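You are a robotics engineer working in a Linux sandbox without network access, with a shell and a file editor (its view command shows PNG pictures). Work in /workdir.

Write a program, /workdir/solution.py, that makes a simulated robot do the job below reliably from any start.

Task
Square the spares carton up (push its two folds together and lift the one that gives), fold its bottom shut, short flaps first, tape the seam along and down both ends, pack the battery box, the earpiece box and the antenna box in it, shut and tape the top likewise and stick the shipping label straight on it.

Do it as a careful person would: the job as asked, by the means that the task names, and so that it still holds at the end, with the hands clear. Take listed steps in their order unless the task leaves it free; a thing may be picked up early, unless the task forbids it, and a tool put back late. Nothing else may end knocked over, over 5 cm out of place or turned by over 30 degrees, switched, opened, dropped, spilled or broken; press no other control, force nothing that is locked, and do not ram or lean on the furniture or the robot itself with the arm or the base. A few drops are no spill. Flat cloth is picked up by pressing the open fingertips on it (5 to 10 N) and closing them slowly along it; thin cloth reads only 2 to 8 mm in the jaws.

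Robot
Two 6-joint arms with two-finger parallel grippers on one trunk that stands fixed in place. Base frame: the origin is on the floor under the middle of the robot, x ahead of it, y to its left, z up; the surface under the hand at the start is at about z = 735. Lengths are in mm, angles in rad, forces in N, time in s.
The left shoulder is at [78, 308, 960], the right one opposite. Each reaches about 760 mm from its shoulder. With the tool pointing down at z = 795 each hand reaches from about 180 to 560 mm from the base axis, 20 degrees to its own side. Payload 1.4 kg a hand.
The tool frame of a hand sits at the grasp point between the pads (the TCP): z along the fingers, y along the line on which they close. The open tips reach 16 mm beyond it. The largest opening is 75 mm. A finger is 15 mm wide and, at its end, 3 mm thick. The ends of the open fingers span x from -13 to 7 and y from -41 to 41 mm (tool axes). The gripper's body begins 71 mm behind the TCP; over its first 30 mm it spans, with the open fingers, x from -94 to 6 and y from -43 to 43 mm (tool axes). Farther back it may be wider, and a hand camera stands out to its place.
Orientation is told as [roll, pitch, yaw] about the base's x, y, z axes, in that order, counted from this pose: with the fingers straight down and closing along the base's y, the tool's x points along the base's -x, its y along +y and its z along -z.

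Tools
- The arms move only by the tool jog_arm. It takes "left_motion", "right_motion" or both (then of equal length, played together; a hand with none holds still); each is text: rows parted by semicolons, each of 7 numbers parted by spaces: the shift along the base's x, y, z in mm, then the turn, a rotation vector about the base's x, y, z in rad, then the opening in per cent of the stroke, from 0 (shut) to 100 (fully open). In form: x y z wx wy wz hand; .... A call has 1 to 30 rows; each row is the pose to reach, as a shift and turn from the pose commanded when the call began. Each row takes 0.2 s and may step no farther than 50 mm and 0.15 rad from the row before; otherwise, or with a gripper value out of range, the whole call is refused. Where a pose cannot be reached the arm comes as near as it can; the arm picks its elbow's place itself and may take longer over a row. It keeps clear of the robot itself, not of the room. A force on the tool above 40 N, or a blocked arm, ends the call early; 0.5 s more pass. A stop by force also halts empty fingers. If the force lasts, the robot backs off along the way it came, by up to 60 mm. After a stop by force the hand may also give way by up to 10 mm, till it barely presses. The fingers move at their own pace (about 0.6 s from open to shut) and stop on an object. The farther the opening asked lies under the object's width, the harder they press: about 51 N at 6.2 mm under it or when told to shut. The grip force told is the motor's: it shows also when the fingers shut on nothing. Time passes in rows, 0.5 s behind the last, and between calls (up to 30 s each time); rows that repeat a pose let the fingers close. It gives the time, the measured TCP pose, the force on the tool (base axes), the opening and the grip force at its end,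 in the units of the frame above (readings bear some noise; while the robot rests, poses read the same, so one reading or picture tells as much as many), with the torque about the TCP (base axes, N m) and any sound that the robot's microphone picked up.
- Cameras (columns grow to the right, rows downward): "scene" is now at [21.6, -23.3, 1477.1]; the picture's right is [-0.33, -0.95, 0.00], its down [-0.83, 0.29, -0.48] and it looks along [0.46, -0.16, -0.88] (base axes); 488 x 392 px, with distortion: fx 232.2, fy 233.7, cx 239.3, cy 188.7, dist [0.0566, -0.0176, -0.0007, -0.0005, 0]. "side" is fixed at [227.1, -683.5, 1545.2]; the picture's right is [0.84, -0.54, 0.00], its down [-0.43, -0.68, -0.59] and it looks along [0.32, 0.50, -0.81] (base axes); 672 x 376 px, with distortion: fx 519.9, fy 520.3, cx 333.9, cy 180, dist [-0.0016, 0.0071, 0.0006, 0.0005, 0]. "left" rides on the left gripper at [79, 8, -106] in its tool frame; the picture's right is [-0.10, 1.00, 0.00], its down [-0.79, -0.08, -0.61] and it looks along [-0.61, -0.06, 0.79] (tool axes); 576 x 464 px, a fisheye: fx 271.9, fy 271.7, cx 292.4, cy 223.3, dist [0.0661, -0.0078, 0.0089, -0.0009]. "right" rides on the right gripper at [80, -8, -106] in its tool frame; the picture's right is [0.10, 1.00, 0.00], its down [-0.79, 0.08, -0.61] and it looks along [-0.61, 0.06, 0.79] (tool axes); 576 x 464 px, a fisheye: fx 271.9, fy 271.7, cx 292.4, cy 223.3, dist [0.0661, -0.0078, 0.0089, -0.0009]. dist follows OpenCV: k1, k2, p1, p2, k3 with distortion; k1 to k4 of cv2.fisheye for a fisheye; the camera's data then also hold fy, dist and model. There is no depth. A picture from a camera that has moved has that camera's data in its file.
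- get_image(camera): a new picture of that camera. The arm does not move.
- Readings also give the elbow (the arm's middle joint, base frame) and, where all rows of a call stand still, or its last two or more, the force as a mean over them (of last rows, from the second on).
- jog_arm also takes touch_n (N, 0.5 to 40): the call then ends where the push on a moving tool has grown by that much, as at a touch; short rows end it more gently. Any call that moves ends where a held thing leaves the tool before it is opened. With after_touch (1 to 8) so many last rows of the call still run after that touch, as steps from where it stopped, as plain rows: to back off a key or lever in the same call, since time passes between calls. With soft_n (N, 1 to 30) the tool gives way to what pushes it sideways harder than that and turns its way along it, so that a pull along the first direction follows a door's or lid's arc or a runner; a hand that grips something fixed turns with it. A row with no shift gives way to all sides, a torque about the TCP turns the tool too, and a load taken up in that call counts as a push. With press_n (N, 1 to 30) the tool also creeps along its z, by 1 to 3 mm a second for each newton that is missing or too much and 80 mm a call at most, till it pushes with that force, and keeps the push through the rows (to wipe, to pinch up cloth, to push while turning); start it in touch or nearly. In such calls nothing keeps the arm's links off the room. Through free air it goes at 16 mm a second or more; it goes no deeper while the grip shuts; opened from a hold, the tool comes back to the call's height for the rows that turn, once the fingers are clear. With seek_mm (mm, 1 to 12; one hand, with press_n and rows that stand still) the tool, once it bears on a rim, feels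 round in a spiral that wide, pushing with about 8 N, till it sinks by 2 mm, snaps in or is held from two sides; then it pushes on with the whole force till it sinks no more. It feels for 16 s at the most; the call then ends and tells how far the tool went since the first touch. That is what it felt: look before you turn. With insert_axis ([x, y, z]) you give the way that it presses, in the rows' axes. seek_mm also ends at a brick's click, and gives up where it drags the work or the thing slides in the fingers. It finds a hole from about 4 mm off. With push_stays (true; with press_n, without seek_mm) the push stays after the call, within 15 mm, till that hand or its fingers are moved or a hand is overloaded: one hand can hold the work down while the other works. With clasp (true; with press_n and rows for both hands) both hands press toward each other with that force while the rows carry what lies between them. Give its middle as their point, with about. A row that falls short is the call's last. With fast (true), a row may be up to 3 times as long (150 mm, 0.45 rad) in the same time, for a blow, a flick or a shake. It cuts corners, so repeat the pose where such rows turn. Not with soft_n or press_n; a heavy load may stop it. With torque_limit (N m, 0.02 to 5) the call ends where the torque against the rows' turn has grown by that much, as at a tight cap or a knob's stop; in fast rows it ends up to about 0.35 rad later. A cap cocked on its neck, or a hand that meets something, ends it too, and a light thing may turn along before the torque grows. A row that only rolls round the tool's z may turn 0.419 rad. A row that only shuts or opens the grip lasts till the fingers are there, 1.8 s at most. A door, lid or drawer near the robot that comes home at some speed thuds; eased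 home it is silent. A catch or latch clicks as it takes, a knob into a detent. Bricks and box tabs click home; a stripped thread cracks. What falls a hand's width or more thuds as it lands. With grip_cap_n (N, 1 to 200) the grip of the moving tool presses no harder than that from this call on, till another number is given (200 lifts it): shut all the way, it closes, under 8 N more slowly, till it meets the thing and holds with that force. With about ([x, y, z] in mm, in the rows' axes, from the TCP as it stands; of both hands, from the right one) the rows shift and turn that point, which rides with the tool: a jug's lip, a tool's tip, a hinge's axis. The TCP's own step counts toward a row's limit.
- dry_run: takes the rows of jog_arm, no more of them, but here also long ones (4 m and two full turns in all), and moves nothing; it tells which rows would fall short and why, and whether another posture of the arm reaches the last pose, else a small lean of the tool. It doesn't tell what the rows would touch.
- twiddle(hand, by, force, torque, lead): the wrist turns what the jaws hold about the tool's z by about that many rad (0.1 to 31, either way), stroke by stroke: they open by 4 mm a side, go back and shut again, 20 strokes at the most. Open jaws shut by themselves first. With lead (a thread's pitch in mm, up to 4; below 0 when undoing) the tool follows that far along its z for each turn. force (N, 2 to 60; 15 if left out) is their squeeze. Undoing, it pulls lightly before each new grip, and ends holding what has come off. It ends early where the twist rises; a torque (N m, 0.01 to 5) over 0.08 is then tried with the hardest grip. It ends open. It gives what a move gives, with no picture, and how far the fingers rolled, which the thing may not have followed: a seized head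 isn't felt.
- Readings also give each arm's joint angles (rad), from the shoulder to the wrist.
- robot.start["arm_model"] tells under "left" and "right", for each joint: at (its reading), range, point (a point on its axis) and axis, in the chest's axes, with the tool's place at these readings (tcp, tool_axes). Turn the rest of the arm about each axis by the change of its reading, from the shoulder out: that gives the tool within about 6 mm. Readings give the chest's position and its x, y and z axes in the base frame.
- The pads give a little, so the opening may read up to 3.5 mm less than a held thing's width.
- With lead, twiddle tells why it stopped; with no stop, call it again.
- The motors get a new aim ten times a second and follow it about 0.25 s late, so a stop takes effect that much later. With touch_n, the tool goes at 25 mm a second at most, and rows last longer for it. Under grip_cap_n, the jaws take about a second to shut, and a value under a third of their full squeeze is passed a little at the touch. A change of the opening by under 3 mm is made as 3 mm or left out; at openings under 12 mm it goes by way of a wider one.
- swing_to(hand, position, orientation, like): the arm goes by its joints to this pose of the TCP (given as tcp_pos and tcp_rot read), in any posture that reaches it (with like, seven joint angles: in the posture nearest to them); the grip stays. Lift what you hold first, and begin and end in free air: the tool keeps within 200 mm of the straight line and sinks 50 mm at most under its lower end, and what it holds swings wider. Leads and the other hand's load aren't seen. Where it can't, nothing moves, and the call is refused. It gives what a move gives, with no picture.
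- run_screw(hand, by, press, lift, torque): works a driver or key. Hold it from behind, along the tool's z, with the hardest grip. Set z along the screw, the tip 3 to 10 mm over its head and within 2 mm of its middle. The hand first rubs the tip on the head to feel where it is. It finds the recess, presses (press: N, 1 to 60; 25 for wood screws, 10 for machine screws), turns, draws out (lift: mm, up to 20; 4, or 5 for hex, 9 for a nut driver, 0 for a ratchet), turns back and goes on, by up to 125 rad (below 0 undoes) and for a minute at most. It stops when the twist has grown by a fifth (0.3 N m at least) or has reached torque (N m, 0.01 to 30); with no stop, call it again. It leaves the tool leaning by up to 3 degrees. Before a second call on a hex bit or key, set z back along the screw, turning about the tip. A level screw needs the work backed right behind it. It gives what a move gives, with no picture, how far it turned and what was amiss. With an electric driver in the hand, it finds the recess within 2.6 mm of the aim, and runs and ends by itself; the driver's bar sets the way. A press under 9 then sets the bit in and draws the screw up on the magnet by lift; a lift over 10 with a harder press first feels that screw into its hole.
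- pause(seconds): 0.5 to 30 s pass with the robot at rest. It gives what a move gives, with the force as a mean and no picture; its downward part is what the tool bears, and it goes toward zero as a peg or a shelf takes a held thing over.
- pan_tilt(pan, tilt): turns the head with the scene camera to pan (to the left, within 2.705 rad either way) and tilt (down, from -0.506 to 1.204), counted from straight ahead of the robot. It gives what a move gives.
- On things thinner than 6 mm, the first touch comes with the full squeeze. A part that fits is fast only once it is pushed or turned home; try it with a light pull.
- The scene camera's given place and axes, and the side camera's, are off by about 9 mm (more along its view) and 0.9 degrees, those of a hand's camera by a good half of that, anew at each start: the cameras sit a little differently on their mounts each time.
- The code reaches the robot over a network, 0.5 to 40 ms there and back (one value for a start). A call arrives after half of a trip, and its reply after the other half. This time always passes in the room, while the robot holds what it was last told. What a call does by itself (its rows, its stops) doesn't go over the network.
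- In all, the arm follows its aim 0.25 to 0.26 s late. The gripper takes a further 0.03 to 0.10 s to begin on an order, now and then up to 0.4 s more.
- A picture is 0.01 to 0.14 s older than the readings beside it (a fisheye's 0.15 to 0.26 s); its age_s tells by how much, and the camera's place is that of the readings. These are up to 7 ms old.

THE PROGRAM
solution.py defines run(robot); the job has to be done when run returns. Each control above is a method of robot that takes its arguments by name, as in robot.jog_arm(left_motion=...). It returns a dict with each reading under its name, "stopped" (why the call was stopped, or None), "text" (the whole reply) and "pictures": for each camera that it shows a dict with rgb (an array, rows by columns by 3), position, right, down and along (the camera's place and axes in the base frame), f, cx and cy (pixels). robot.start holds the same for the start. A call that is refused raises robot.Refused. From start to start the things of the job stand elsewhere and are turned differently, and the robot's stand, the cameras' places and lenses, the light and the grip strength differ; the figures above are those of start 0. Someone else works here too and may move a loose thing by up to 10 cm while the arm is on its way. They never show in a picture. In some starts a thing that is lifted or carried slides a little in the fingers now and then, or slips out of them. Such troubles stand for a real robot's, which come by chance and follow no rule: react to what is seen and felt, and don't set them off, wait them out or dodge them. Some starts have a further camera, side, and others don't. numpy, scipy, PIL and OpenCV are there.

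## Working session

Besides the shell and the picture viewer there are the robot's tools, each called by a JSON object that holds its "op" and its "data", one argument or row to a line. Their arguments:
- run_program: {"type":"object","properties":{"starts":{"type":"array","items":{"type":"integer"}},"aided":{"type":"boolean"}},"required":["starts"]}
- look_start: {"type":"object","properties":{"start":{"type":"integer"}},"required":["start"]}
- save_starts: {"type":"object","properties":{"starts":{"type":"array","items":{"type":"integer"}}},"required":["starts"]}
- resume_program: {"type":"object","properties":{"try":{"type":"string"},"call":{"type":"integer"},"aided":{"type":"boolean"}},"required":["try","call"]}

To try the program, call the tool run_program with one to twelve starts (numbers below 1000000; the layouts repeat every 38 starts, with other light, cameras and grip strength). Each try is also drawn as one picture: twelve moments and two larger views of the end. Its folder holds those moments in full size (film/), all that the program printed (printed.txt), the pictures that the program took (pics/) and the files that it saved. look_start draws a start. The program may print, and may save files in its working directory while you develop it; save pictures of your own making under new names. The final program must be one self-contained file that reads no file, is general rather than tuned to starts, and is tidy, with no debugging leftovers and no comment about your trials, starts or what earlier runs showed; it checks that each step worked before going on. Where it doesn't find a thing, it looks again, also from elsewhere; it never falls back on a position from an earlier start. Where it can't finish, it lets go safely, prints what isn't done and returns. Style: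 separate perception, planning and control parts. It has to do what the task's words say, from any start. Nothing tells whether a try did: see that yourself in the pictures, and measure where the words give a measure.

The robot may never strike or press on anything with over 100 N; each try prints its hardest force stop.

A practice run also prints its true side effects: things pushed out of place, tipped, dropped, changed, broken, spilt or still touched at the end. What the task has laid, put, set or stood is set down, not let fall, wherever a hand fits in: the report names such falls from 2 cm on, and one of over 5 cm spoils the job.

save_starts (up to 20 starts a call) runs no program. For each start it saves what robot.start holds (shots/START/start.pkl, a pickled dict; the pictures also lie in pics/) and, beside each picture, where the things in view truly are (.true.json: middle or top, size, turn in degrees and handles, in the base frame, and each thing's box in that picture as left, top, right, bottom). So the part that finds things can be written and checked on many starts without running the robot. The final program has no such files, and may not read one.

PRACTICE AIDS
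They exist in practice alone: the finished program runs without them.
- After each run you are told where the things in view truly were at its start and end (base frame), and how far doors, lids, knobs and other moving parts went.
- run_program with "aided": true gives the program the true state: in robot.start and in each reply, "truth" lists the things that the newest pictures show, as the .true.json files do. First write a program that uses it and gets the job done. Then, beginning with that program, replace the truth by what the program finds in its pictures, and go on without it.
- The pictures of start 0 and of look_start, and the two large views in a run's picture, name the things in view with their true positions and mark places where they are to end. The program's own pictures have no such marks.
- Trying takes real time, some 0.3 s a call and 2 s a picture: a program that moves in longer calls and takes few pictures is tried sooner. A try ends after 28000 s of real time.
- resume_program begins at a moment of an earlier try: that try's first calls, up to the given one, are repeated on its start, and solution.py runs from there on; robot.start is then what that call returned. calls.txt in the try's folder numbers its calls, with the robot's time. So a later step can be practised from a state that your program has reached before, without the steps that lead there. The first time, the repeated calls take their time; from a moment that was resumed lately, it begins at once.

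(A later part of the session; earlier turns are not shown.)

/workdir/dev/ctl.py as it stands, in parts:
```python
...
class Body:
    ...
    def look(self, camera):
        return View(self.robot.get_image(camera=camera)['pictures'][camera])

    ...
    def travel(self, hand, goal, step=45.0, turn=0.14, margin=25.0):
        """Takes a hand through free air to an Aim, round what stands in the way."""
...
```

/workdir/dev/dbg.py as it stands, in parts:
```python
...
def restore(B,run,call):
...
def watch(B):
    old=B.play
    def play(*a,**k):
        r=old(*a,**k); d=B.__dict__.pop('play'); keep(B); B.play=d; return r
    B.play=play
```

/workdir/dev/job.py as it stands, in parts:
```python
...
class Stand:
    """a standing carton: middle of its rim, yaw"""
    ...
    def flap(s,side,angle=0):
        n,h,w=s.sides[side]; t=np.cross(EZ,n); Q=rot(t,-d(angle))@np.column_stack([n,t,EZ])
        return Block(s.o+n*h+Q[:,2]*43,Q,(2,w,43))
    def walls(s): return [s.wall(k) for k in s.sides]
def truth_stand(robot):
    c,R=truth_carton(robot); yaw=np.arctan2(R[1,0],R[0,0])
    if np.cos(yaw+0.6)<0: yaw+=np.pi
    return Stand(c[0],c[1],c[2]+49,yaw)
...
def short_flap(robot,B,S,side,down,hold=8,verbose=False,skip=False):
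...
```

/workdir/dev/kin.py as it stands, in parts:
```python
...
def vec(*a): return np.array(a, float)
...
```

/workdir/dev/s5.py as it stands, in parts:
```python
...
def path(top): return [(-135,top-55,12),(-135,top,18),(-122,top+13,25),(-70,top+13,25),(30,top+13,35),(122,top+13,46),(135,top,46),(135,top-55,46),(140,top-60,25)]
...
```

```bash
cd /workdir/dev; cat pack.py roll.py tape.py fake.py show.sh vu.py lay.py; cat ../runs/035*/solution.py
```

```text
from roll import *
def slide(robot,B,c0,yaw0,c1,yaw1,z,spots,obstacles,press=5):
    """both hands' fingertips bear on the thing and take it along"""
    k=np.linspace(0,1,5); W={}
    R0=attitudes(range(0,41,8),range(0,360,15),range(0,360,45))
    for h in HANDS:
        T=np.array([vec(*(c0+(c1-c0)*s),z)+rz(yaw0+(yaw1-yaw0)*s)@vec(*spots[h],0) for s in k]); T=np.vstack([T[0]+35*EZ,T,T[-1]+35*EZ])
        R=np.broadcast_to(R0,(7,)+R0.shape); sc,P,R=glide(h,T[:,None]-16*R[...,2],R,tool_balls(0),obstacles); log('slide',h,'%.2f'%sc,tell(R[0]),tell(R[-1])); W[h]=P,R
        B.point[h]=16*EZ; B.travel(h,Aim(P[0],R[0],0)); obstacles=obstacles+[sweep(h,T,R[3],tool_balls(0))]
    st=lambda ii,f:{h:[Aim(W[h][0][i]+4*EZ,W[h][1][i],0,-f*EZ) for i in ii] for h in HANDS}
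    B.go(**st([1],0),step=12); B.go(**st([1],press),ramp=2.5); B.go(**st(range(2,6),press),step=10,turn=0.05); B.go(**st([5,6],0),step=15)
    for h in HANDS: B.point[h]=NONE
SIZE={'battery box':(90,52,28),'earpiece box':(70,50,32),'antenna box':(120,34,26)}
def take_box(robot,B,name,hand='left',tilt=30,off=15):
    t=robot.truth[name]; c=vec(*t['centre'][:2],TABLE); best=(-9,)
    for flip in(0,180):
        R=att(tilt,t['yaw']+flip,0); a=rz(d(t['yaw']+flip))@EX; T=c+(off+6)*a+11*EZ
        P=np.array([T+70*EZ,T])-16*R[:,2]; sc=ease(hand,P[None],np.array([[R,R]]),tool_balls(70),[o for k,v in B.room.items() if k not in(name,'table') for o in v])[0]
        if sc>best[0]: best=sc,P,R,c+SIZE[name][2]/2*EZ,rz(d(t['yaw']+flip))
    sc,P,R,c,Q=best; log('take',name,'%.2f'%sc,tell(R))
    B.travel(hand,Aim(P[0],R,100)); B.go(**{hand:Aim(P[1])},step=12); B.go(**{hand:[Aim(grip=0)]*8},grip_cap_n=12); B.room.pop(name)
    L,Wd,H=SIZE[name]; B.held[hand]=np.array([(*((c+Q@vec(x,0,0)-P[1])@R),max(Wd,H)/2+3) for x in(-L/2+15,0,L/2-15)])
    B.go(**{hand:Aim(P[0])},step=15); log(B.width(hand),B.state[hand+'_grip_force'],B.force(hand))
def put_in(robot,B,name,n,tilt=30):
    B.look('scene'); S=truth_stand(robot) if not os.environ.get('FAKE') else Stand(420,-115,836,d(-60)); B.room['carton']=[Block(S.o-8*EZ,S.R,(124,89,94))]
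    R=S.R@att(tilt,0,0); at=lambda s,n,z,**k:tip(vec(*S.o[:2],z)+s*S.a+n*S.b,R,**k)
    B.travel('left',at(55,0,965)); B.go(left=[at(55,0,800),at(40,n,795)],step=15); B.look('left'); B.go(left=[at(40,n,760),at(40,n,753,push=-1.5*EZ)],step=8); log(B.force('left'))
    g=(SIZE[name][1]+9)/.75; B.go(left=[Aim(grip=g)]*4+[Aim(push=NONE)],grip_cap_n=200); B.held['left']=None
    B.go(left=[at(40,n,800),at(55,0,805)],step=12); return S,at
def where(robot,B,S):
    B.look('scene'); say(robot,'')
    if os.environ.get('FAKE'): return
    S=truth_stand(robot); log(*[(k[:3],(S.R.T@(vec(*robot.truth[k]['centre'])-vec(*S.o[:2],743))).round().tolist(),round((robot.truth[k]['yaw']-np.degrees(np.arctan2(S.a[1],S.a[0]))+90)%180-90)) for k in SIZE])
from tape import *
SG={'left':1,'right':-1}
CLASP=vec(0,-66,72.5)      # from the middle of the 177 x 185 end of the carton that stands on its flaps
def roll_frames(S,goal,yaw1):
    """(clasped point, carton axes, roll, downward push)"""
    yaw0=np.arctan2(S.a[1],S.a[0]); b=rz(yaw1)@EY
    p0=vec(*S.o[:2],0)-66*S.b; p1=vec(*goal,0)-78*b
    def height(a): return TABLE+max(-(rx(-d(a))@(vec(0,y,z)-CLASP))[2] for y in(-88.5,88.5) for z in(-92.5,92.5))
    out=[]
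    for a,k,fw,up,f in((0,0,0,0,0),(12,0,0,0,0),(25,0,0,0,0),(40,.2,0,3,0),(56,.6,0,14,0),(56,1,-40,10,0),(57,1,-35,0,0),(66,1,-5,0,0),(78,1,5,0,.5),(90,1,0,0,1.5),
                       (90,1,0,0,4),(100,1,27,0,4),(110,1,54,0,4),(120,1,80,0,3),(135,1,112,0,1),(150,1,132,0,0),(165,1,142,0,0),(180,1,144,0,.5)):
        out.append((p0+(p1-p0)*k+fw*b+EZ*(height(a)+up),rz(yaw0+(yaw1-yaw0)*k)@rx(-d(a)),a,f))
    return out
CORNERS=np.array([(x,y,z) for x in(-94,-44,6) for y in(-43,43) for z in(-71,-101)]+[(99,0,-106),(79,-25,-100),(79,25,-100)],float)
def clasp_plan(frames,hand,obstacles):
    sign=SG[hand]; n0=sign*EX
    R0=np.array([rot(n0,d(c))@frame(n0*nz-EZ*np.sqrt(1-nz*nz),np.cross(EZ,n0))@rz(d(r)) for c in range(-90,91,6) for nz in(.48,.53,.58,.63) for r in(-20,-10,0,10,20,160,170,180,190,200)])
    n=np.swapaxes(R0,1,2)@n0; R0=R0[(abs(n[:,1])>.77)|(R0[:,2,2]<-.75)]
    R=np.stack([frame(EZ,C[:,0])@R0 for _,C,_,_ in frames])
    P=np.array([p-sign*126*C[:,0] for p,C,_,_ in frames])[:,None]-13*R[...,2]
    lim=np.array([Block(p-C@CLASP,C,(123.5,88.5,92.5)).gap(P[i,:,None]+CORNERS@np.swapaxes(R[i],1,2)).min(-1)/15 for i,(p,C,_,_) in enumerate(frames)])
    best=glide(hand,P,R,tool_balls(0),[Block(o.middle-12*EZ,o.R,o.half) for o in obstacles],lim)
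    log('clasp',hand,'%.2f'%best[0],*[tell(r) for r in best[2][::4]])
    return best
def roll_over(robot,B,S,goal,yaw1,f=10):
    F=roll_frames(S,goal,yaw1); things=[b for k,v in B.room.items() if k!='carton' and 'box' not in k for b in v]
    B.room['carton']=[Block(S.o-92*EZ,S.R,(124,89,95))]
    W={h:clasp_plan(F,h,things)[1:] for h in HANDS}
    for h in HANDS:
        P,R=W[h]; B.point[h]=13*EZ; B.travel(h,Aim(P[0]-SG[h]*25*S.a,R[0],0))
    step=lambda i,f=f:{h:Aim(W[h][0][i],W[h][1][i],0,SG[h]*f*F[i][1][:,0]-F[i][3]*EZ) for h in HANDS}
    B.go(**step(0,0),step=8); B.go(**step(0),ramp=2.5); ok=True
    for i in range(1,len(F)):
        B.go(**step(i),step=12,turn=0.05); B.look('scene'); say(robot,F[i][2]); g=[F[0][1].T@B.force(h)*0+rz(yaw1).T@B.force(h) for h in HANDS]; log((F[i][0]-F[i][1]@CLASP+F[i][1]@EZ*43).round(),*g)
        if min(abs(x[0]) for x in g)<2.5 and not os.environ.get('FAKE'): ok=False; break
    B.go(**step(i,0),ramp=4); B.go(**{h:Aim(W[h][0][i]-SG[h]*30*F[i][1][:,0]+20*EZ) for h in HANDS},step=15); B.look('scene'); say(robot,'end')
    for h in HANDS: B.point[h]=NONE
    return ok
from job import *
ROLLER=vec(140,-49.5,0); GRIP_AT=vec(-54,-17,-4); GUN_MIDDLE=vec(33,-5,0)
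GUN_BALLS=np.array([(31,7.5,0,58),(140,-49.5,15,14),(140,-49.5,-15,14),(120,-35,15,18),(120,-35,-15,18),(92,-25,0,30),(-90,-17,0,18),(-115,-17,0,18),(-140,-17,0,18)],float)
def grasp_axes(tilt,roll): return att(tilt,0,roll)
def hold_gun(B,GR):
    loc=lambda p:(p-GRIP_AT)@GR
    B.load['right']=(5.4,loc(GUN_MIDDLE)); B.point['right']=loc(ROLLER); B.held['right']=np.c_[loc(GUN_BALLS[:,:3]),GUN_BALLS[:,3]]
def drop_gun(B):
    B.load['right']=(0.0,NONE); B.point['right']=NONE; B.held['right']=None
def gun_axes(heading,phi):
    s,c=np.sin(d(phi)),np.cos(d(phi))
    return rz(heading)@np.column_stack([(s,0,-c),(c,0,s),(0,-1,0)])
def gun_aim(S,GR,s,z,phi,push=None,n=0):
    G=S.R@gun_axes(0,phi)
    return Aim(S.o+s*S.a+n*S.b+z*EZ+G@(GRIP_AT-ROLLER),G@GR,0,push)
def gun_now(B,S,GR):
    p,R=B.pose('right'); G=S.R.T@R@GR.T
    return (S.R.T@(p-S.o)+G@(ROLLER-GRIP_AT)).round(),round(np.degrees(np.arctan2(G[0,0],-G[2,0])))
def gun_true(robot,S):
    if 'handles' not in robot.truth['red tape gun']: return '?'
    T=robot.truth['red tape gun']; c=S.R.T@(vec(*T['centre'])-S.o); h=S.R.T@(vec(*T['handles'][0])-S.o)-c
    phi=np.arctan2(-h[0],h[2])-np.arctan2(17,93); s,k=np.sin(phi),np.cos(phi)
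    return (c+140*vec(s,0,-k)-49.5*vec(k,0,s)+vec(0,-h[1]*140/93,0)).round(),round(np.degrees(phi)),'n',int(c[1]),int(h[1])
def take_gun(B,c,yaw,GR):
    G=rz(yaw); p=c+G@GRIP_AT; R=G@GR
    B.travel('right',Aim(p+70*EZ,R,60)); B.go(right=Aim(p),step=15); B.go(right=[Aim(grip=g) for g in(40,30,0,0,0)])
    hold_gun(B,GR); B.go(right=Aim(p+30*EZ),step=10)
def put_gun(B,c,yaw,GR):
    G=rz(yaw); p=c+G@GRIP_AT; R=G@GR
    B.go(right=Aim(p+30*EZ,R),step=25,turn=0.1); B.go(right=Aim(p),step=10); drop_gun(B); B.go(right=[Aim()]+[Aim(grip=g) for g in(30,45,60)]); B.go(right=Aim(p+70*EZ),step=25)
"""offline dry test: python3 dev/fake.py START | python3 dev/fake.py TRYDIR CALL(in its hist)"""
import sys,os,pickle,runpy,copy
sys.path.insert(0,'/workdir/dev')
from kin import *
class Fake:
    fake=1
    class Refused(Exception): pass
    def __init__(s,start):
        s.start=start; s.st={k:v for k,v in start.items() if k not in('pictures','arm_model')}; s.st['stopped']=None
    def jog_arm(s,**kw):
        s.st=dict(s.st)
        for h in('left','right'):
            if h+'_motion' not in kw: continue
            rows=np.array([[float(x) for x in r.split()] for r in kw[h+'_motion'].split(';')])
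            prev=np.zeros(7)
            for r in rows:
                assert np.linalg.norm(r[:3]-prev[:3])<=50.01 and (Rot.from_rotvec(r[3:6])*Rot.from_rotvec(prev[3:6]).inv()).magnitude()<=0.1501,'step'
                prev=r
            p=np.array(s.st[h+'_tcp_pos'])+r[:3]; R=Rot.from_rotvec(r[3:6]).as_matrix()@from_rpy(s.st[h+'_tcp_rot'])
            s.st[h+'_tcp_pos']=list(p); s.st[h+'_tcp_rot']=list(to_rpy(R)); s.st[h+'_width']=r[6]*.749
            s.st[h+'_joint angles']=readings_of(h,ik(h,p,R)[0])
        s.st['t']+=0.2*len(rows)+0.5
        return s.st
    def get_image(s,camera): return {'pictures':{camera:s.start['pictures'][camera]}}
    def pause(s,**kw): return s.st
    def pan_tilt(s,**kw): return s.st
if __name__=='__main__':
    if len(sys.argv)==2: 
        import json,glob
        st=pickle.load(open(f'/workdir/shots/{sys.argv[1]}/start.pkl','rb'))
        st['truth']=[t for f in glob.glob(f'/workdir/shots/{sys.argv[1]}/pics/*.true.json') for t in json.load(open(f))['things']]
    else:
        from vu import hist
        import glob
        d=glob.glob('/workdir/runs/'+sys.argv[1]+'*')[0]
        st=pickle.load(open('/workdir/shots/%d/start.pkl'%(int(d.split('start')[1])%38),'rb'))
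        for n,name,kw,r in hist(d):
            if n<=int(sys.argv[2]): st.update(r)
    st.setdefault('truth',[]).insert(0,{'name':'red tape gun','centre':[464,-516,764],'yaw':10,'tilt':0})
    os.makedirs('/tmp/fk',exist_ok=True); os.chdir('/tmp/fk')
    for f in('log.txt','hist.pkl'):
        if os.path.exists(f): os.remove(f)
    os.environ['FAKE']='1'
    runpy.run_path('/workdir/solution.py')['run'](Fake(st)); print('fake ok')
#!/bin/bash
# show.sh [npics cols scale] : log of the last try + montage of its last pictures
d=$(ls -d runs/* | sort | tail -1)
grep -v " pic " $d/log.txt | sed "s/array(//g" | cut -c1-${W:-170} | sed 's/ top [-0-9?].*//; s/v \[[^]]*\]//' | paste -sd' ' | sed 's/ #/\n#/g; s/  */ /g' | tail -${N:-50}
[ -n "$1" ] && python3 dev/mont.py v/a.png $2 $3 $(ls $d/pics/*${C}.png | tail -$1)
import sys,glob,json,cv2,pickle,os
sys.path.insert(0,'/workdir/dev')
from cam import *; from mont import mont
np.set_printoptions(precision=1,suppress=True,linewidth=200)
def load(f):
    j=json.load(open(f[:-3]+'json')); j['rgb']=cv2.imread(f)[...,::-1].copy(); return View(j)
def last(): return sorted(glob.glob('/workdir/runs/*'),key=lambda s:int(s.split('/')[-1].split('_')[0]))[-1]
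def hist(d):
    f=open(d+'/hist.pkl','rb'); H=[]
    while True:
        try: H.append(pickle.load(f))
        except EOFError: return H
def ortho(V,c,z,size,res=0.5,yaw=0,grid=20):
    """image up = +x, left=+y"""
    a=np.arange(size[0]/2,-size[0]/2,-res); b=np.arange(size[1]/2,-size[1]/2,-res)
    A,Bm=np.meshgrid(a,b,indexing='ij')
    P=np.stack([A,Bm,0*A],-1)@rz(yaw).T+vec(c[0],c[1],z)
    im=V.sample(P)[...,::-1].copy()
    if grid:
        for g in range(-1000,1000,grid):
            r=int(round((size[0]/2-g)/res)); cc=int(round((size[1]/2-g)/res))
            if 0<=r<im.shape[0]:
                im[r,::4]=(255,255,0); cv2.putText(im,str(g),(0,r),0,0.35,(255,0,0),1)
            if 0<=cc<im.shape[1]:
                im[::4,cc]=(255,255,0); cv2.putText(im,str(g),(cc,im.shape[0]-4),0,0.35,(255,0,0),1)
    return im
import json,glob,numpy as np
def layout(i):
    T={}
    for f in glob.glob(f'/workdir/shots/{i}/pics/*.true.json'):
        for t in json.load(open(f))['things']: T[t['name']]=t
    return T
if __name__=='__main__':
  for i in range(38):
    T=layout(i); g=lambda k:('%4d %4d %4d'%(*T[k]['centre'][:2],T[k].get('yaw',0)) if k in T else '      ?       ')
    print('%2d'%i,'|'.join(g(k) for k in('spares carton','label feeder','red tape gun','battery box','earpiece box','antenna box')))
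import sys
sys.path.insert(0,'/workdir/dev')
from job import *
def run(robot):
    robot=Spy(robot); B=Body(robot); restore(B,'022',29); watch(B)
    c=vec(448,-94,735); u=-EY; v=EX; Bh=c+120*u
    def way(th,f,down=0,off=0):
        t=np.radians(th); dd=np.cos(t)*u+np.sin(t)*EZ; n=np.sin(t)*u-np.cos(t)*EZ
        return tip(Bh+150*dd+4*n+off*u,frame(-u*0.35+v*0.3-EZ,-v),push=-f*n-down*EZ)
    B.go(right=way(133,1,3),step=10); robot.pause(seconds=30); B.look('scene'); say(robot,'held')
    B.go(right=[way(th,0) for th in range(130,60,-10)],step=10)
    B.go(right=Aim(B.aim['right'].p+vec(0,-40,40)))
    B.look('scene'); say(robot,'free'); truth_room(B,robot)
    c,R=truth_carton(robot)
    if c[2]<815 or c[0]>0 and abs(c[1]+87)>30: c=vec(449,-87,824); B.room['carton']=[Block(c,rz(d(-90)),(124,133,89))]
    hand,P,Rs=tipping_plan(B,c,d(-90),(465,-120),d(-35))
    B.travel('right',Aim(vec(350,-380,1020),att(30,0,0),0))
    tip_up(robot,B,hand,P,Rs)
    B.look('side')
```

```bash
cd /workdir; python3 - <<'E'
import re
s=open('dev/pack.py').read()
s=s.replace("R=S.R@att(tilt,0,0); at=lambda s,n,z,**k:tip(vec(*S.o[:2],z)+s*S.a+n*S.b,R,**k)","at=lambda s,n,z,**k:tip(vec(*S.o[:2],z)+s*S.a+n*S.b,S.R@att(np.interp(z,(800,965),(tilt,48)),0,0),**k)")
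s=s.replace("B.go(left=[at(55,0,800),at(40,n,795)],step=15)","B.go(left=[at(55,0,880),at(55,0,800),at(40,n,795)],step=15)")
s=s.replace("tilt=30","tilt=33")
open('dev/pack.py','w').write(s)
E
python3 dev/fake.py 052 273 2>&1 | tail -5; grep -v '^#' /tmp/fk/log.txt | grep -v '^   ' | grep -v '^\[' | tail -20
```

```text
fake ok
restore err 0.0
slide left 1.65 (t32 h-75 r45) (t32 h-75 r45)
slide right 1.65 (t24 h30 r90) (t24 h30 r90)
clasp left 1.03 (t39 h-49 r-71) (t39 h-51 r-71) (t39 h-53 r-71) (t39 h-53 r-71) (t39 h-53 r-71)
clasp right 1.05 (t49 h73 r28) (t49 h71 r28) (t49 h69 r28) (t55 h80 r35) (t55 h80 r35)
take battery box 0.65 (t33 h-17 r-0)
0.0 38.9 [-0.7  0.4  1.4]
take earpiece box 0.91 (t33 h46 r0)
0.0 38.9 [-0.3 -0.   0.7]
take antenna box 1.30 (t33 h-83 r0)
0.0 38.9 [-0.3  0.6  1.1]
```

{"op": "resume_program", "data": {
  "try": "067_start14",
  "call": 273,
  "aided": true
}}

```text
start 14: the program ran to its end; ended at 535 s after 108 calls; force stops 0; side effects: none; picture: runs/068_start14/film.png
truly, at the start (base frame, mm): spares carton middle [450.0, -95.0, 737.0], turned -90.0 degrees; battery box middle [361.0, 78.0, 749.0], turned -26.0 degrees; spares carton inside top [405.0, -95.0, 823.0], turned -90.0 degrees; earpiece box middle [301.0, 179.0, 751.0], turned 46.0 degrees; antenna box middle [401.0, 253.0, 748.0], turned -83.0 degrees; shipping label middle [600.0, 150.0, 810.0], turned -90.0 degrees; spares carton front bottom flap middle [356.0, -95.0, 737.0], turned to 0.0 degrees (shut 90.0, open 0.0); spares carton left bottom flap middle [360.0, -60.0, 744.0], turned to 0.0 degrees (shut 90.0, open 0.0); spares carton back bottom flap middle [356.0, -265.0, 747.0], turned to 0.0 degrees (shut 90.0, open 0.0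); spares carton left wall middle [450.0, -60.0, 744.0], turned to 2.0 degrees (shut 90.0, open 0.0); spares carton right bottom flap middle [360.0, -300.0, 740.0], turned to -0.0 degrees (shut 90.0, open 0.0); spares carton back wall middle [450.0, -265.0, 747.0], turned to 178.0 degrees (shut 90.0, open 0.0); spares carton right wall middle [450.0, -300.0, 740.0], turned to 2.0 degrees (shut 90.0, open 0.0); label feeder middle [626.0, 150.0, 772.0], turned -90.0 degrees; spares carton left top flap middle [540.0, -60.0, 744.0], turned to 0.0 degrees (shut 90.0, open 0.0); spares carton front top flap middle [544.0, -95.0, 737.0], turned to 0.0 degrees (shut 90.0, open 0.0)
truly, at the end (base frame, mm): spares carton middle [494.0, -45.0, 787.0], turned -59.0 degrees; battery box middle [381.0, -141.0, 756.0], turned -59.0 degrees; spares carton inside top [420.0, -90.0, 743.0], turned -59.0 degrees; earpiece box middle [474.0, -77.0, 757.0], turned -48.0 degrees; antenna box middle [428.0, -111.0, 755.0], turned -59.0 degrees; shipping label middle [600.0, 150.0, 810.0], turned -90.0 degrees; red tape gun middle [444.0, -484.0, 764.0], turned 43.0 degrees; spares carton right top flap middle [482.0, -194.0, 877.0], turned to -0.0 degrees (shut 90.0, open 0.0); spares carton left top flap middle [357.0, 16.0, 877.0], turned to -0.4 degrees (shut 90.0, open 0.0); spares carton right wall middle [481.0, -194.0, 787.0], turned to 90.4 degrees (shut 90.0, open 0.0); spares carton back top flap middle [344.0, -133.0, 881.0], turned to -0.3 degrees (shut 90.0, open 0.0); spares carton left wall middle [357.0, 15.0, 787.0], turned to 90.4 degrees (shut 90.0, open 0.0); spares carton back wall middle [344.0, -133.0, 787.0], turned to 89.6 degrees (shut 90.0, open 0.0); spares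 carton right bottom flap middle [460.0, -157.0, 741.0], turned to 89.9 degrees (shut 90.0, open 0.0); label feeder middle [626.0, 150.0, 772.0], turned -90.0 degrees; spares carton back bottom flap middle [381.0, -111.0, 737.0], turned to 90.1 degrees (shut 90.0, open 0.0)
truly, parts that move: spares carton front bottom flap turns from 90 (shut) to 0 (open) degrees: 0 at the start, 0 to 90.2 on the way, 90.1 at the end; spares carton left bottom flap turns from 90 (shut) to 0 (open) degrees: 0 at the start, 0 to 90 on the way, 89.9 at the end; spares carton back bottom flap turns from 90 (shut) to 0 (open) degrees: 0 at the start, 0 to 90.3 on the way, 90.1 at the end; spares carton left wall turns from 90 (shut) to 0 (open) degrees: 2 at the start, 2 to 90.4 on the way, 90.4 at the end; spares carton right bottom flap turns from 90 (shut) to 0 (open) degrees: -0 at the start, -0 to 90 on the way, 89.9 at the end; spares carton back wall turns from 90 (shut) to 0 (open) degrees: 178 at the start, 89.6 to 178 on the way, 89.6 at the end; spares carton right wall turns from 90 (shut) to 0 (open) degrees: 2 at the start, 2 to 90.4 on the way, 90.4 at the end; spares carton left top flap turns from 90 (shut) to 0 (open) degrees: 0 at the start, -0.4 to 2.5 on the way, -0.4 at the end
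```

```bash
cd /workdir; grep -v " pic " runs/068*/log.txt | sed "s/array(//g" | cut -c1-190 | tail -100 | grep -v "^#.* L \[.*R \[" | tail -75
```

```text
[ 344. -159.  850.] [ 9.8 -0.4 -0.4] [-10.1   0.4  -0. ]
    90 o [ 336 -159  824] yaw -59 tip 180 roll -0 w 90.4 bot 90.0 90.0 90.2 90.2 top 1.5 -0.0 1.5 0.9
[ 327. -169.  824.] [11.7 -1.2 -2.7] [-9.8  0.6 -2.1]
    90 o [ 336 -159  824] yaw -59 tip 180 roll -0 w 90.4 bot 90.0 90.0 90.2 90.2 top 1.5 -0.0 1.5 0.9
[ 327. -169.  824.] [11.2 -1.5 -4.6] [-9.3 -0.4 -2.9]
    100 o [ 348 -152  829] yaw -59 tip -173 roll 0 w 90.4 bot 90.0 90.0 90.2 90.2 top 1.5 -0.0 1.5 0.9
[ 341. -161.  831.] [ 9.2 -0.2 -2.9] [-9.6  0.6 -3.5]
    110 o [ 363 -142  835] yaw -59 tip -162 roll 0 w 90.4 bot 90.0 90.0 90.2 90.2 top 1.5 -0.0 1.5 0.9
[ 356. -152.  835.] [ 9.3 -0.5 -2.7] [-9.1 -0.3 -2.6]
    120 o [ 381 -132  837] yaw -59 tip -150 roll 0 w 90.4 bot 90.0 90.0 90.2 90.2 top 1.5 -0.0 1.5 0.9
[ 371. -143.  836.] [ 9.  -1.1 -1.3] [-9.  -0.5 -2.3]
    135 o [ 403 -121  834] yaw -58 tip -134 roll -0 w 90.4 bot 89.9 89.9 90.2 90.2 top 1.5 -0.0 1.5 1.2
[ 391. -132.  833.] [ 8.9 -0.6  0.8] [-8.9  0.1 -1.5]
    150 o [ 420 -116  826] yaw -59 tip -116 roll -4 w 90.4 bot 89.9 89.9 90.2 90.2 top 1.5 -0.0 1.5 1.2
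[ 404. -124.  822.] [ 9.  -0.9  0.7] [-9.6  0.7 -0.9]
    165 o [ 433 -111  810] yaw -60 tip -96 roll -7 w 90.4 bot 89.9 89.9 90.2 90.2 top 1.5 -0.0 1.4 1.2
[ 414. -119.  806.] [ 9.9 -1.  -0.4] [-9.6  0.2  0.3]
    180 o [ 434 -106  789] yaw -61 tip -90 roll -1 w 90.4 bot 89.9 89.9 90.2 90.2 top 1.5 -0.0 1.4 1.2
[ 420. -115.  784.] [ 9. -1.  0.] [-10.3   1.6  -2.2]
    end o [ 434 -106  787] yaw -61 tip -90 roll -0 w 90.4 bot 89.9 89.9 90.2 90.2 top 1.4 -0.0 1.4 1.2
#324 t436   R [ 383 -479  950] F[ 5 -4  2] w0.0  
#325 t439   L [332 330 978] F[-1 -2 -2] w0.0  
take battery box 0.65 (t33 h-17 r-0)
#327 t441   L [372  88 832] F[ 3 -2  1] w75.0  
#328 t442   L [370  88 763] F[-1 -1  2] w75.0  
#329 t446  {'grip_cap_n': 12} L [370  89 762] F[ 1 -1  1] w52.0  
#330 t448   L [365  94 823] F[-3  2 -3] w52.0  
52.0 15.5 [-0.4  0.1  2.5]
#332 t454   L [ 450 -137  964] F[-6  6 -4] w52.0  
#333 t458   L [ 416 -144  797] F[ 4 -3 -3] w52.0  
#335 t460   L [ 418 -148  774] F[-5  7  4] w52.0  
[ 1.3 -1.8 -4.4]
#336 t461  {'grip_cap_n': 200} L [ 420 -148  766] F[ 0  0 -1] w61.0  
#337 t464   L [ 457 -146  820] F[-6  6  0] w61.0  
#338 t466   L [ 454 -144  972] F[-2  1 -2] w61.0  
#340 t468   L [331 330 981] F[3 0 1] w61.0  
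     o [ 426 -106  787] yaw -61 tip -90 roll 0 w 90.4 bot 89.9 89.9 90.2 90.2 top 0.7 -0.0 1.4 -0.3
('bat', [22.0, -29.0, 12.0], -1) ('ear', [-309.0, 30.0, 8.0], -73) ('ant', [-325.0, 153.0, 5.0], -22)
#343 t469   L [330 329 980] F[1 0 1] w61.0  
take earpiece box 1.16 (t33 h46 r0)
#345 t471   L [309 187 830] F[0 0 1] w75.0  
#346 t473   L [309 187 761] F[0 0 1] w75.0  
#347 t477  {'grip_cap_n': 12} L [309 188 759] F[ 0 -1  0] w49.0  
#348 t479   L [307 189 827] F[-1  0 -2] w49.0  
49.0 12.6 [-0.3 -0.2  1.6]
#350 t484   L [ 445 -139  972] F[-4  3 -1] w49.0  
#351 t487   L [ 469 -117  804] F[ 6 -7  0] w49.0  
#353 t489   L [ 469 -116  770] F[ 2 -1  2] w49.0  
[ 0.9 -1.1 -3.1]
#354 t490  {'grip_cap_n': 200} L [ 470 -116  769] F[ 2 -2 -1] w59.1  
#355 t493   L [ 449 -146  823] F[-5  6  0] w59.1  
#356 t496   L [ 438 -128  778] F[0 0 2] w0.0  
#357 t499   L [ 440 -127  777] F[-1  0  1] w29.7  
#358 t501   L [ 449 -144  818] F[ 4 -2  0] w29.7  
#359 t503   L [ 447 -144  972] F[ 7 -8  2] w29.7  
#361 t506   L [332 331 981] F[-1 -2 -2] w29.7  
     o [421 -93 787] yaw -60 tip -90 roll -0 w 90.4 bot 89.9 89.9 90.1 90.1 top -0.3 -0.0 1.2 -0.3
('bat', [26.0, -59.0, 13.0], 0) ('ear', [18.0, 53.0, 14.0], 12) ('ant', [-308.0, 158.0, 5.0], -23)
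#364 t507   L [332 331 981] F[ 0 -1  0] w29.7  
take antenna box 1.65 (t33 h-83 r0)
#366 t510   L [402 242 830] F[-6  0  1] w75.0  
#367 t511   L [404 242 762] F[0 0 1] w75.0  
#368 t516  {'grip_cap_n': 12} L [402 242 760] F[0 0 0] w33.1  
#369 t518   L [400 242 828] F[ 0  0 -2] w33.1  
33.1 12.6 [ 0.3 -0.   0.4]
#371 t522   L [ 444 -128  972] F[-7  7 -3] w33.1  
#372 t525   L [ 436 -120  804] F[ 0 -2  1] w33.1  
#374 t527   L [ 435 -120  770] F[1 0 2] w33.1  
[ 0.9 -0.9 -3. ]
#375 t528  {'grip_cap_n': 200} L [ 436 -120  770] F[ 3 -4  0] w43.2  
#376 t530   L [ 446 -132  821] F[-7  8  0] w43.2  
#377 t532   L [ 442 -131  972] F[-3  3 -2] w43.2  
#379 t535   L [332 328 980] F[ 3 -1  3] w43.2  
     o [419 -89 787] yaw -59 tip -90 roll -0 w 90.4 bot 89.9 89.9 90.1 90.1 top -0.4 -0.0 1.2 -0.3
('bat', [25.0, -59.0, 13.0], 0) ('ear', [18.0, 54.0, 14.0], 11) ('ant', [23.0, -3.0, 12.0], 0)
```

View /workdir/runs/068_start14/film.png

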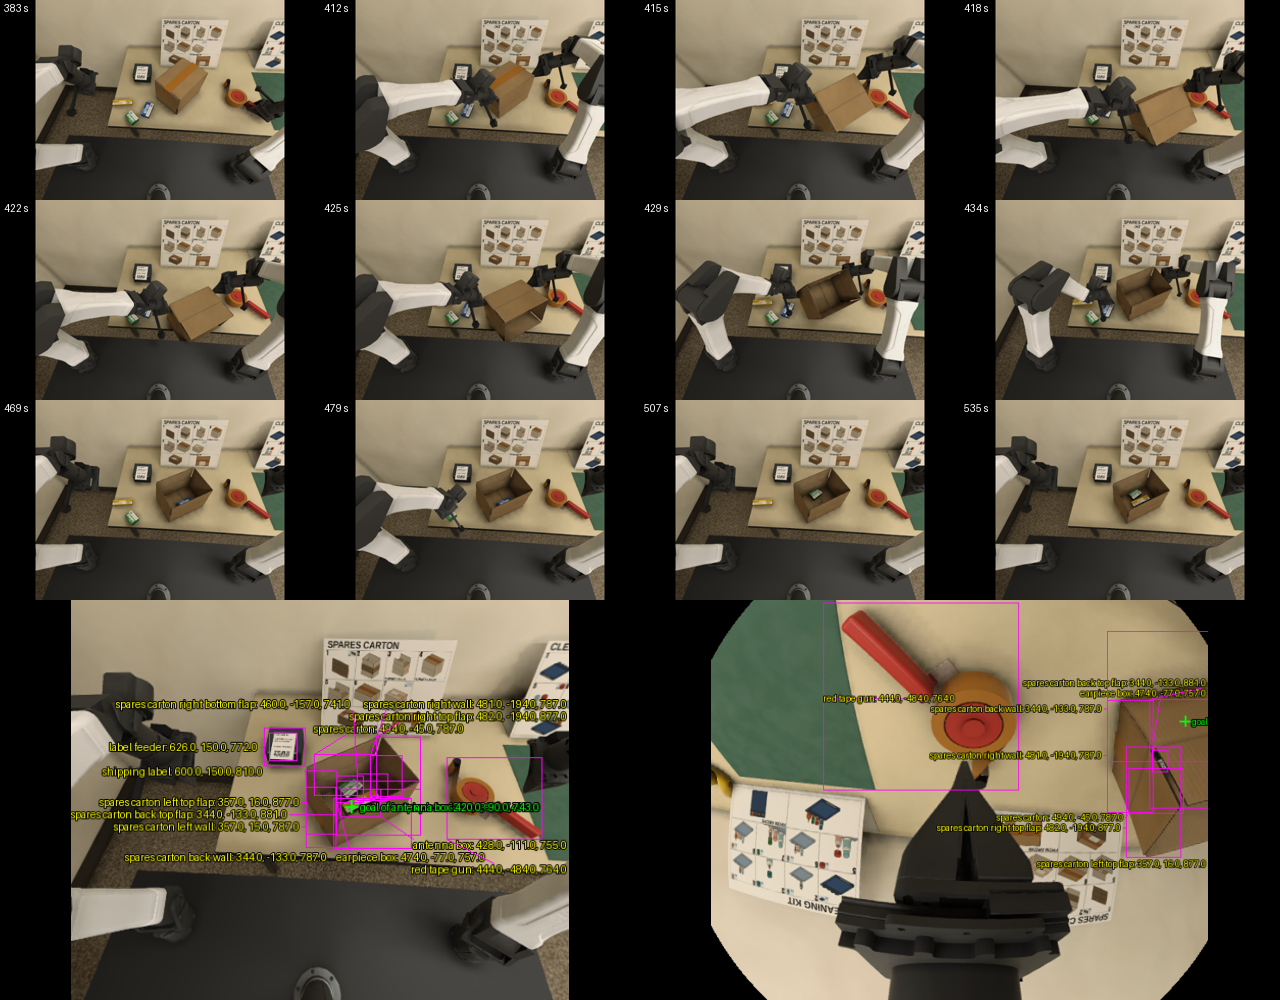

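```bash
cd /workdir; tail -3 runs/068*/calls.txt; for r in 043 044 046 049 051 052; do echo "== $r"; tail -n +3 runs/$r*/solution.py; done
```

```text
379 535.3 s jog_arm
380 535.3 s get_image
381 535.4 s get_image
== 043
from job import *
def run(robot):
    robot=Spy(robot); B=Body(robot); restore(B,'041',121); watch(B)
    A={'s+':80,'s-':80}; S=see(robot,B,A)
    for side,o in(('s-','s+'),('s+','s-')):
        short_flap(robot,B,S,side,[o],skip=True); S=see(robot,B,A); say(robot,'free')
    B.travel('right',Aim(vec(420,-380,1020),att(35,0,0),0))
    pinch(B,'left',grip_long(B,S)); S=see(robot,B,A); say(robot,'pinched')
    move_stand(B,'left',S,Stand(465,-125,920,d(-37)),0.6); B.go(left=Aim(push=-2*EZ)); S=see(robot,B,A); say(robot,'turned')
    a=B.aim['left']; n=S.sides['l+'][0]; t=np.cross(EZ,n); h=S.at('l+',0,4)
    B.point['left']=a.R.T@(h+t*((a.p-h)@t)-a.p)
    for f in(0,10,20,30,40,50,60):
        Q=rot(t,-d(f))
        B.go(left=Aim(h+Q@(a.p-h),Q@a.R,push=-6*EZ),turn=0.04); B.look('scene'); say(robot,f)
        w=B.wrench('left'); p=B.pose('left')[0]; log(w[:3],'M %.2f'%(-(w[3:]+np.cross(p-h,w[:3]))@t/1000))
    B.look('side')
== 044
from job import *
def run(robot):
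    robot=Spy(robot); B=Body(robot); restore(B,'043',141); watch(B)
    unpinch(B,'left')
    A={'s+':90,'s-':90}; S=see(robot,B,A)
    for side,o in(('l+','l-'),('l-','l+')):
        lid=Block(S.o-90*EZ,S.R,(124,89,80))
        W,tags=long_plan(B,S,side,B.around('left',['carton'])+[S.flap(o,A.get(o,0)),lid])
        B.travel('left',W[0]); walk(robot,B,'left',W[1:],tags[1:],2)
        robot.pause(seconds=3)
        B.go(left=[Aim(w.p,w.R,push=NONE) for w in W[-2:5:-1]]+[Aim(W[5].p+50*EZ)],step=25)
        A[side]=54; S=see(robot,B,A); say(robot,'free')
    W=hold_both(S); B.travel('left',W[0]); walk(robot,B,'left',W[1:],(1,2))
    B.look('side')
== 046
from tape import *
def run(robot):
    robot=Spy(robot); B=Body(robot); restore(B,'044',184); watch(B)
    A={'s+':90,'s-':90,'l+':85,'l-':85}; S=see(robot,B,A)
    B.go(left=Aim(push=-21*EZ))
    B.look('right'); S=see(robot,B,A); say(robot,'held')
    T=robot.truth['red tape gun']; c=vec(*T['centre']); yaw=d(T['yaw']); G0=grasp_axes(20,0); GR=grasp_axes(18,180)
    take_gun(B,c,yaw,G0)
    y2=d(42); c2=c+(rz(yaw)-rz(y2))@GRIP_AT; put_gun(B,c2,y2,G0)
    B.look('scene'); B.look('right'); T=robot.truth['red tape gun']; log(c2,T)
    take_gun(B,c2,y2,GR); B.go(right=Aim(B.aim['right'].p+130*EZ))
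    B.look('scene'); log(robot.truth['red tape gun'])
    B.travel('right',gun_aim(S,GR,175,-48,12))
    def at(*w,**k):
        B.go(right=gun_aim(S,GR,*w,**k),step=8,turn=0.05); B.look('scene')
        log('   ',w,gun_now(B,S,GR),gun_true(robot,S),S.R.T@B.force('right')); say(robot,'')
    at(160,-48,14)
    P=lambda s,z:s*S.a+z*EZ
    at(139,-48,14,push=P(-7,0)); at(139,-25,14,push=P(-7,0)); at(139,0,18,push=P(-7,0)); B.look('side')
    at(135,16,24,push=P(-5,-3)); at(123,22,30,push=P(-2,-6)); at(90,20,33,push=P(-1,-8));  at(50,20,35,push=P(-1,-8)); B.look('side')
== 049
from tape import *
def run(robot):
    robot=Spy(robot); B=Body(robot); restore(B,'047',226); watch(B)
    A={'s+':90,'s-':90,'l+':90,'l-':90}; S=see(robot,B,A); GR=grasp_axes(18,180)
    def at(*w,**k):
        B.go(right=gun_aim(S,GR,*w,**k),step=8,turn=0.05); B.look('scene')
        log('   ',w,gun_now(B,S,GR),gun_true(robot,S),S.R.T@B.force('right')); say(robot,'')
    P=lambda s,z:s*S.a+z*EZ
    B.go(left=Aim(B.aim['left'].p-20*S.a,push=NONE)); B.go(left=Aim(B.aim['left'].p+25*EZ-60*S.a+30*S.b)); B.look('scene'); say(robot,'released')
    R=att(72,-82,0); T=S.o+45*S.a+62*S.b+10*EZ
    B.travel('left',tip(T+60*EZ+110*S.b-90*S.a,R,grip=0)); B.look('scene'); say(robot,'away')
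    at(-30,24,38,push=P(-1.5,-8)); at(-85,24,42,push=P(-1.5,-8)); B.look('side')
    B.go(left=[tip(T+50*EZ,R),tip(T,R),tip(T,R,push=-18*EZ)],step=25); B.look('scene'); say(robot,'hold2'); log(B.force('left'))
    at(-110,24,45,push=P(-1,-7)); at(-125,22,47,push=P(-1,-5));B.look('side'); at(-135,12,48,push=P(0,-2)); at(-138,0,50,push=P(4,-1)); at(-138,-20,50,push=P(6,-1)); at(-138,-45,50,push=P(6,-1)); B.look('side')
== 051
from tape import *
def run(robot):
    robot=Spy(robot); B=Body(robot); restore(B,'050',243); watch(B)
    S=Stand(488,-98,920,d(-41)); GR=grasp_axes(18,180)
    def at(*w,**k):
        B.go(right=gun_aim(S,GR,*w,**k),step=8,turn=0.05); B.look('scene')
        log('   ',w,gun_now(B,S,GR),gun_true(robot,S),S.R.T@B.force('right')); say(robot,'')
    P=lambda s,z:s*S.a+z*EZ
    at(-155,-8,43,push=P(0,-2)); at(-155,-10,43,push=P(3,-2));  at(-155,-12,43,push=P(6,-2)); at(-155,-30,44,push=P(6.5,-1.5)); at(-155,-50,44,push=P(6.5,-1.5)); B.look('side'); B.look('right')
    for phi in(38,33,28,23):
        at(-155,-50,phi,push=P(6.5,-1.5))
    B.look('side'); B.look('right')
== 052
from tape import *
def run(robot):
    robot=Spy(robot); B=Body(robot); restore(B,'051',258); watch(B)
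    S=Stand(488,-98,920,d(-41)); GR=grasp_axes(18,180); G0=grasp_axes(20,0)
    def at(*w,**k):
        B.go(right=gun_aim(S,GR,*w,**k),step=8,turn=0.05); B.look('scene')
        log('   ',w,gun_now(B,S,GR),gun_true(robot,S),S.R.T@B.force('right')); say(robot,'')
    at(-155,-50,35,push=NONE); at(-180,-40,35,push=NONE); B.look('side'); at(-180,50,35,push=NONE)
    B.go(left=Aim(push=NONE)); B.go(left=Aim(B.aim['left'].p+30*EZ+40*S.b)); 
    B.travel('left',Aim(vec(330,330,950),att(20,0,0)))
    B.room['carton']=[Block(S.o-92*EZ,S.R,(124,89,95))]
    c2=vec(442.5,-493.4,764); G=rz(d(42)); B.travel('right',Aim(c2+G@GRIP_AT+100*EZ,G@GR))
    put_gun(B,c2,d(42),GR)
    B.look('scene'); B.look('side')
    B.travel('left',Aim(S.o-230*S.a-40*EZ,att(50,-41,0))); B.look('left')
    log(robot.truth['red tape gun'])
```

```bash
cd /workdir; cat > solution.py <<'E'
import sys,os
sys.path.insert(0,'/workdir/dev')
from pack import *
def run(robot):
    robot=Spy(robot); B=Body(robot); restore(B,'068',381); watch(B)
    F=os.environ.get('FAKE')
    def sees(A):
        B.look('scene'); S=truth_stand(robot) if not F else Stand(419,-89,836,d(-59)); B.room['carton']=S.walls()+[S.flap(k,A.get(k,0)) for k in S.sides]; return S
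    A={}; S=sees(A); log(S.o)
    for side,down in(('s+',[]),('s-',['s+'])):
        short_flap(robot,B,S,side,down,verbose=True); A[side]=85; S=sees(A); say(robot,'free')
    B.travel('right',Aim(vec(420,-420,980),att(35,0,0),0)); B.look('side')
E
python3 dev/fake.py 068 381 2>&1 | tail -5; grep -v '^#' /tmp/fk/log.txt | grep -v '^   ' | grep -v '^\[' | tail -20
```

```text
fake ok
restore err 0.0
crease right s+ [ 0. 58. 20. 10.  1.  0.] 0.96 (t58 h-49 r-0) (t20 h-49 r0)
crease right s- [  0.   58.   20.  -10.    0.5   0. ] 1.35 (t58 h111 r0) (t20 h116 r-0)
```

{"op": "resume_program", "data": {
  "try": "068_start14",
  "call": 381,
  "aided": true
}}

```text
start 14: the program ran to its end; ended at 600 s after 47 calls; force stops 0; side effects: none; picture: runs/069_start14/film.png
truly, at the start (base frame, mm): spares carton middle [450.0, -95.0, 737.0], turned -90.0 degrees; battery box middle [361.0, 78.0, 749.0], turned -26.0 degrees; spares carton inside top [405.0, -95.0, 823.0], turned -90.0 degrees; earpiece box middle [301.0, 179.0, 751.0], turned 46.0 degrees; antenna box middle [401.0, 253.0, 748.0], turned -83.0 degrees; shipping label middle [600.0, 150.0, 810.0], turned -90.0 degrees; spares carton front bottom flap middle [356.0, -95.0, 737.0], turned to 0.0 degrees (shut 90.0, open 0.0); spares carton left bottom flap middle [360.0, -60.0, 744.0], turned to 0.0 degrees (shut 90.0, open 0.0); spares carton back bottom flap middle [356.0, -265.0, 747.0], turned to 0.0 degrees (shut 90.0, open 0.0); spares carton left wall middle [450.0, -60.0, 744.0], turned to 2.0 degrees (shut 90.0, open 0.0); spares carton right bottom flap middle [360.0, -300.0, 740.0], turned to -0.0 degrees (shut 90.0, open 0.0); spares carton back wall middle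 [450.0, -265.0, 747.0], turned to 178.0 degrees (shut 90.0, open 0.0); spares carton right wall middle [450.0, -300.0, 740.0], turned to 2.0 degrees (shut 90.0, open 0.0); label feeder middle [626.0, 150.0, 772.0], turned -90.0 degrees; spares carton left top flap middle [540.0, -60.0, 744.0], turned to 0.0 degrees (shut 90.0, open 0.0); spares carton front top flap middle [544.0, -95.0, 737.0], turned to 0.0 degrees (shut 90.0, open 0.0)
truly, at the end (base frame, mm): spares carton middle [494.0, -45.0, 787.0], turned -59.0 degrees; battery box middle [381.0, -141.0, 755.0], turned -59.0 degrees; spares carton inside top [419.0, -90.0, 743.0], turned -59.0 degrees; earpiece box middle [474.0, -77.0, 757.0], turned -48.0 degrees; antenna box middle [428.0, -110.0, 755.0], turned -59.0 degrees; shipping label middle [600.0, 150.0, 810.0], turned -90.0 degrees; red tape gun middle [444.0, -484.0, 764.0], turned 43.0 degrees; spares carton right top flap middle [460.0, -157.0, 840.0], turned to 82.8 degrees (shut 90.0, open 0.0); spares carton right wall middle [481.0, -194.0, 787.0], turned to 90.4 degrees (shut 90.0, open 0.0); spares carton back top flap middle [344.0, -133.0, 881.0], turned to -0.2 degrees (shut 90.0, open 0.0); spares carton back wall middle [344.0, -133.0, 787.0], turned to 89.6 degrees (shut 90.0, open 0.0); spares carton right bottom flap middle [460.0, -156.0, 740.0], turned to 89.7 degrees (shut 90.0, open 0.0); spares carton left wall middle [356.0, 16.0, 787.0], turned to 90.4 degrees (shut 90.0, open 0.0); spares carton left top flap middle [378.0, -22.0, 835.0], turned to 88.9 degrees (shut 90.0, open 0.0); spares carton back bottom flap middle [381.0, -111.0, 737.0], turned to 90.0 degrees (shut 90.0, open 0.0); spares carton front top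 flap middle [493.0, -46.0, 881.0], turned to 1.2 degrees (shut 90.0, open 0.0)
truly, parts that move: spares carton front bottom flap turns from 90 (shut) to 0 (open) degrees: 0 at the start, 0 to 90.2 on the way, 90 at the end; spares carton left bottom flap turns from 90 (shut) to 0 (open) degrees: 0 at the start, 0 to 90 on the way, 89.7 at the end; spares carton back bottom flap turns from 90 (shut) to 0 (open) degrees: 0 at the start, 0 to 90.3 on the way, 90 at the end; spares carton left wall turns from 90 (shut) to 0 (open) degrees: 2 at the start, 2 to 90.4 on the way, 90.4 at the end; spares carton right bottom flap turns from 90 (shut) to 0 (open) degrees: -0 at the start, -0 to 90 on the way, 89.7 at the end; spares carton back wall turns from 90 (shut) to 0 (open) degrees: 178 at the start, 89.6 to 178 on the way, 89.6 at the end; spares carton right wall turns from 90 (shut) to 0 (open) degrees: 2 at the start, 2 to 90.4 on the way, 90.4 at the end; spares carton left top flap turns from 90 (shut) to 0 (open) degrees: 0 at the start, -4.8 to 147.2 on the way, 88.9 at the end
```

```bash
cd /workdir; grep -v " pic " runs/069*/log.txt | sed "s/array(//g" | grep -v "^#" | sed 's/ tip .* bot .* top/ top/' | paste -sd' ' | sed 's/   */ /g; s/\] \([0-9]* o\)/]\n\1/g'
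```

```text
restore err 0.39999999999997726 [419. -89.2 836. ] crease right s+ [ 0. 58. 20. 10. 1. 0.] 0.96 (t58 h-49 r0) (t20 h-49 r0) 12 o [419 -89 787] yaw -59 top -0.4 3.9 1.2 -0.3 [ 0.3 0.7 -7.8]
38 o [419 -89 787] yaw -59 top -0.4 27.3 1.2 -0.3 [ 1.1 0.8 -8. ]
60 o [419 -89 787] yaw -59 top -0.4 58.0 1.2 -0.3 [ 0.9 -0.3 -5.1]
92 o [419 -89 787] yaw -59 top -0.4 79.7 1.2 -0.3 [-0.4 1.5 -5.5]
128 o [419 -89 787] yaw -59 top -0.4 120.5 1.2 -0.3 [ 0.2 0.9 -6.2]
160 o [419 -89 787] yaw -59 top -0.4 137.0 1.2 -0.3 [ 2.8 -1.8 -9.8] free o [419 -89 787] yaw -59 top -0.4 82.8 1.2 -0.3 crease right s- [ 0. 58. 20. -10. 0.5 0. ] 1.35 (t58 h111 r0) (t20 h116 r0) 12 o [419 -89 787] yaw -59 top 3.5 82.8 1.2 -0.3 [ 1. 0.2 -9.5]
38 o [419 -89 787] yaw -59 top 31.6 82.8 1.2 -0.3 [ 1.2 1.1 -9.5]
60 o [419 -89 787] yaw -59 top 60.8 82.8 1.2 -0.3 [ 0.4 -1. -4.9]
92 o [419 -89 787] yaw -59 top 91.5 82.8 1.2 -0.3 [ 0.7 -0.8 -3.3]
128 o [419 -89 787] yaw -59 top 119.5 82.8 1.2 -0.3 [ 0.8 -0.3 -5.2]
160 o [419 -89 787] yaw -59 top 147.2 82.8 1.2 -0.3 [-0.4 0.9 -4. ] free o [419 -89 787] yaw -59 top 88.9 82.8 1.2 -0.2
```

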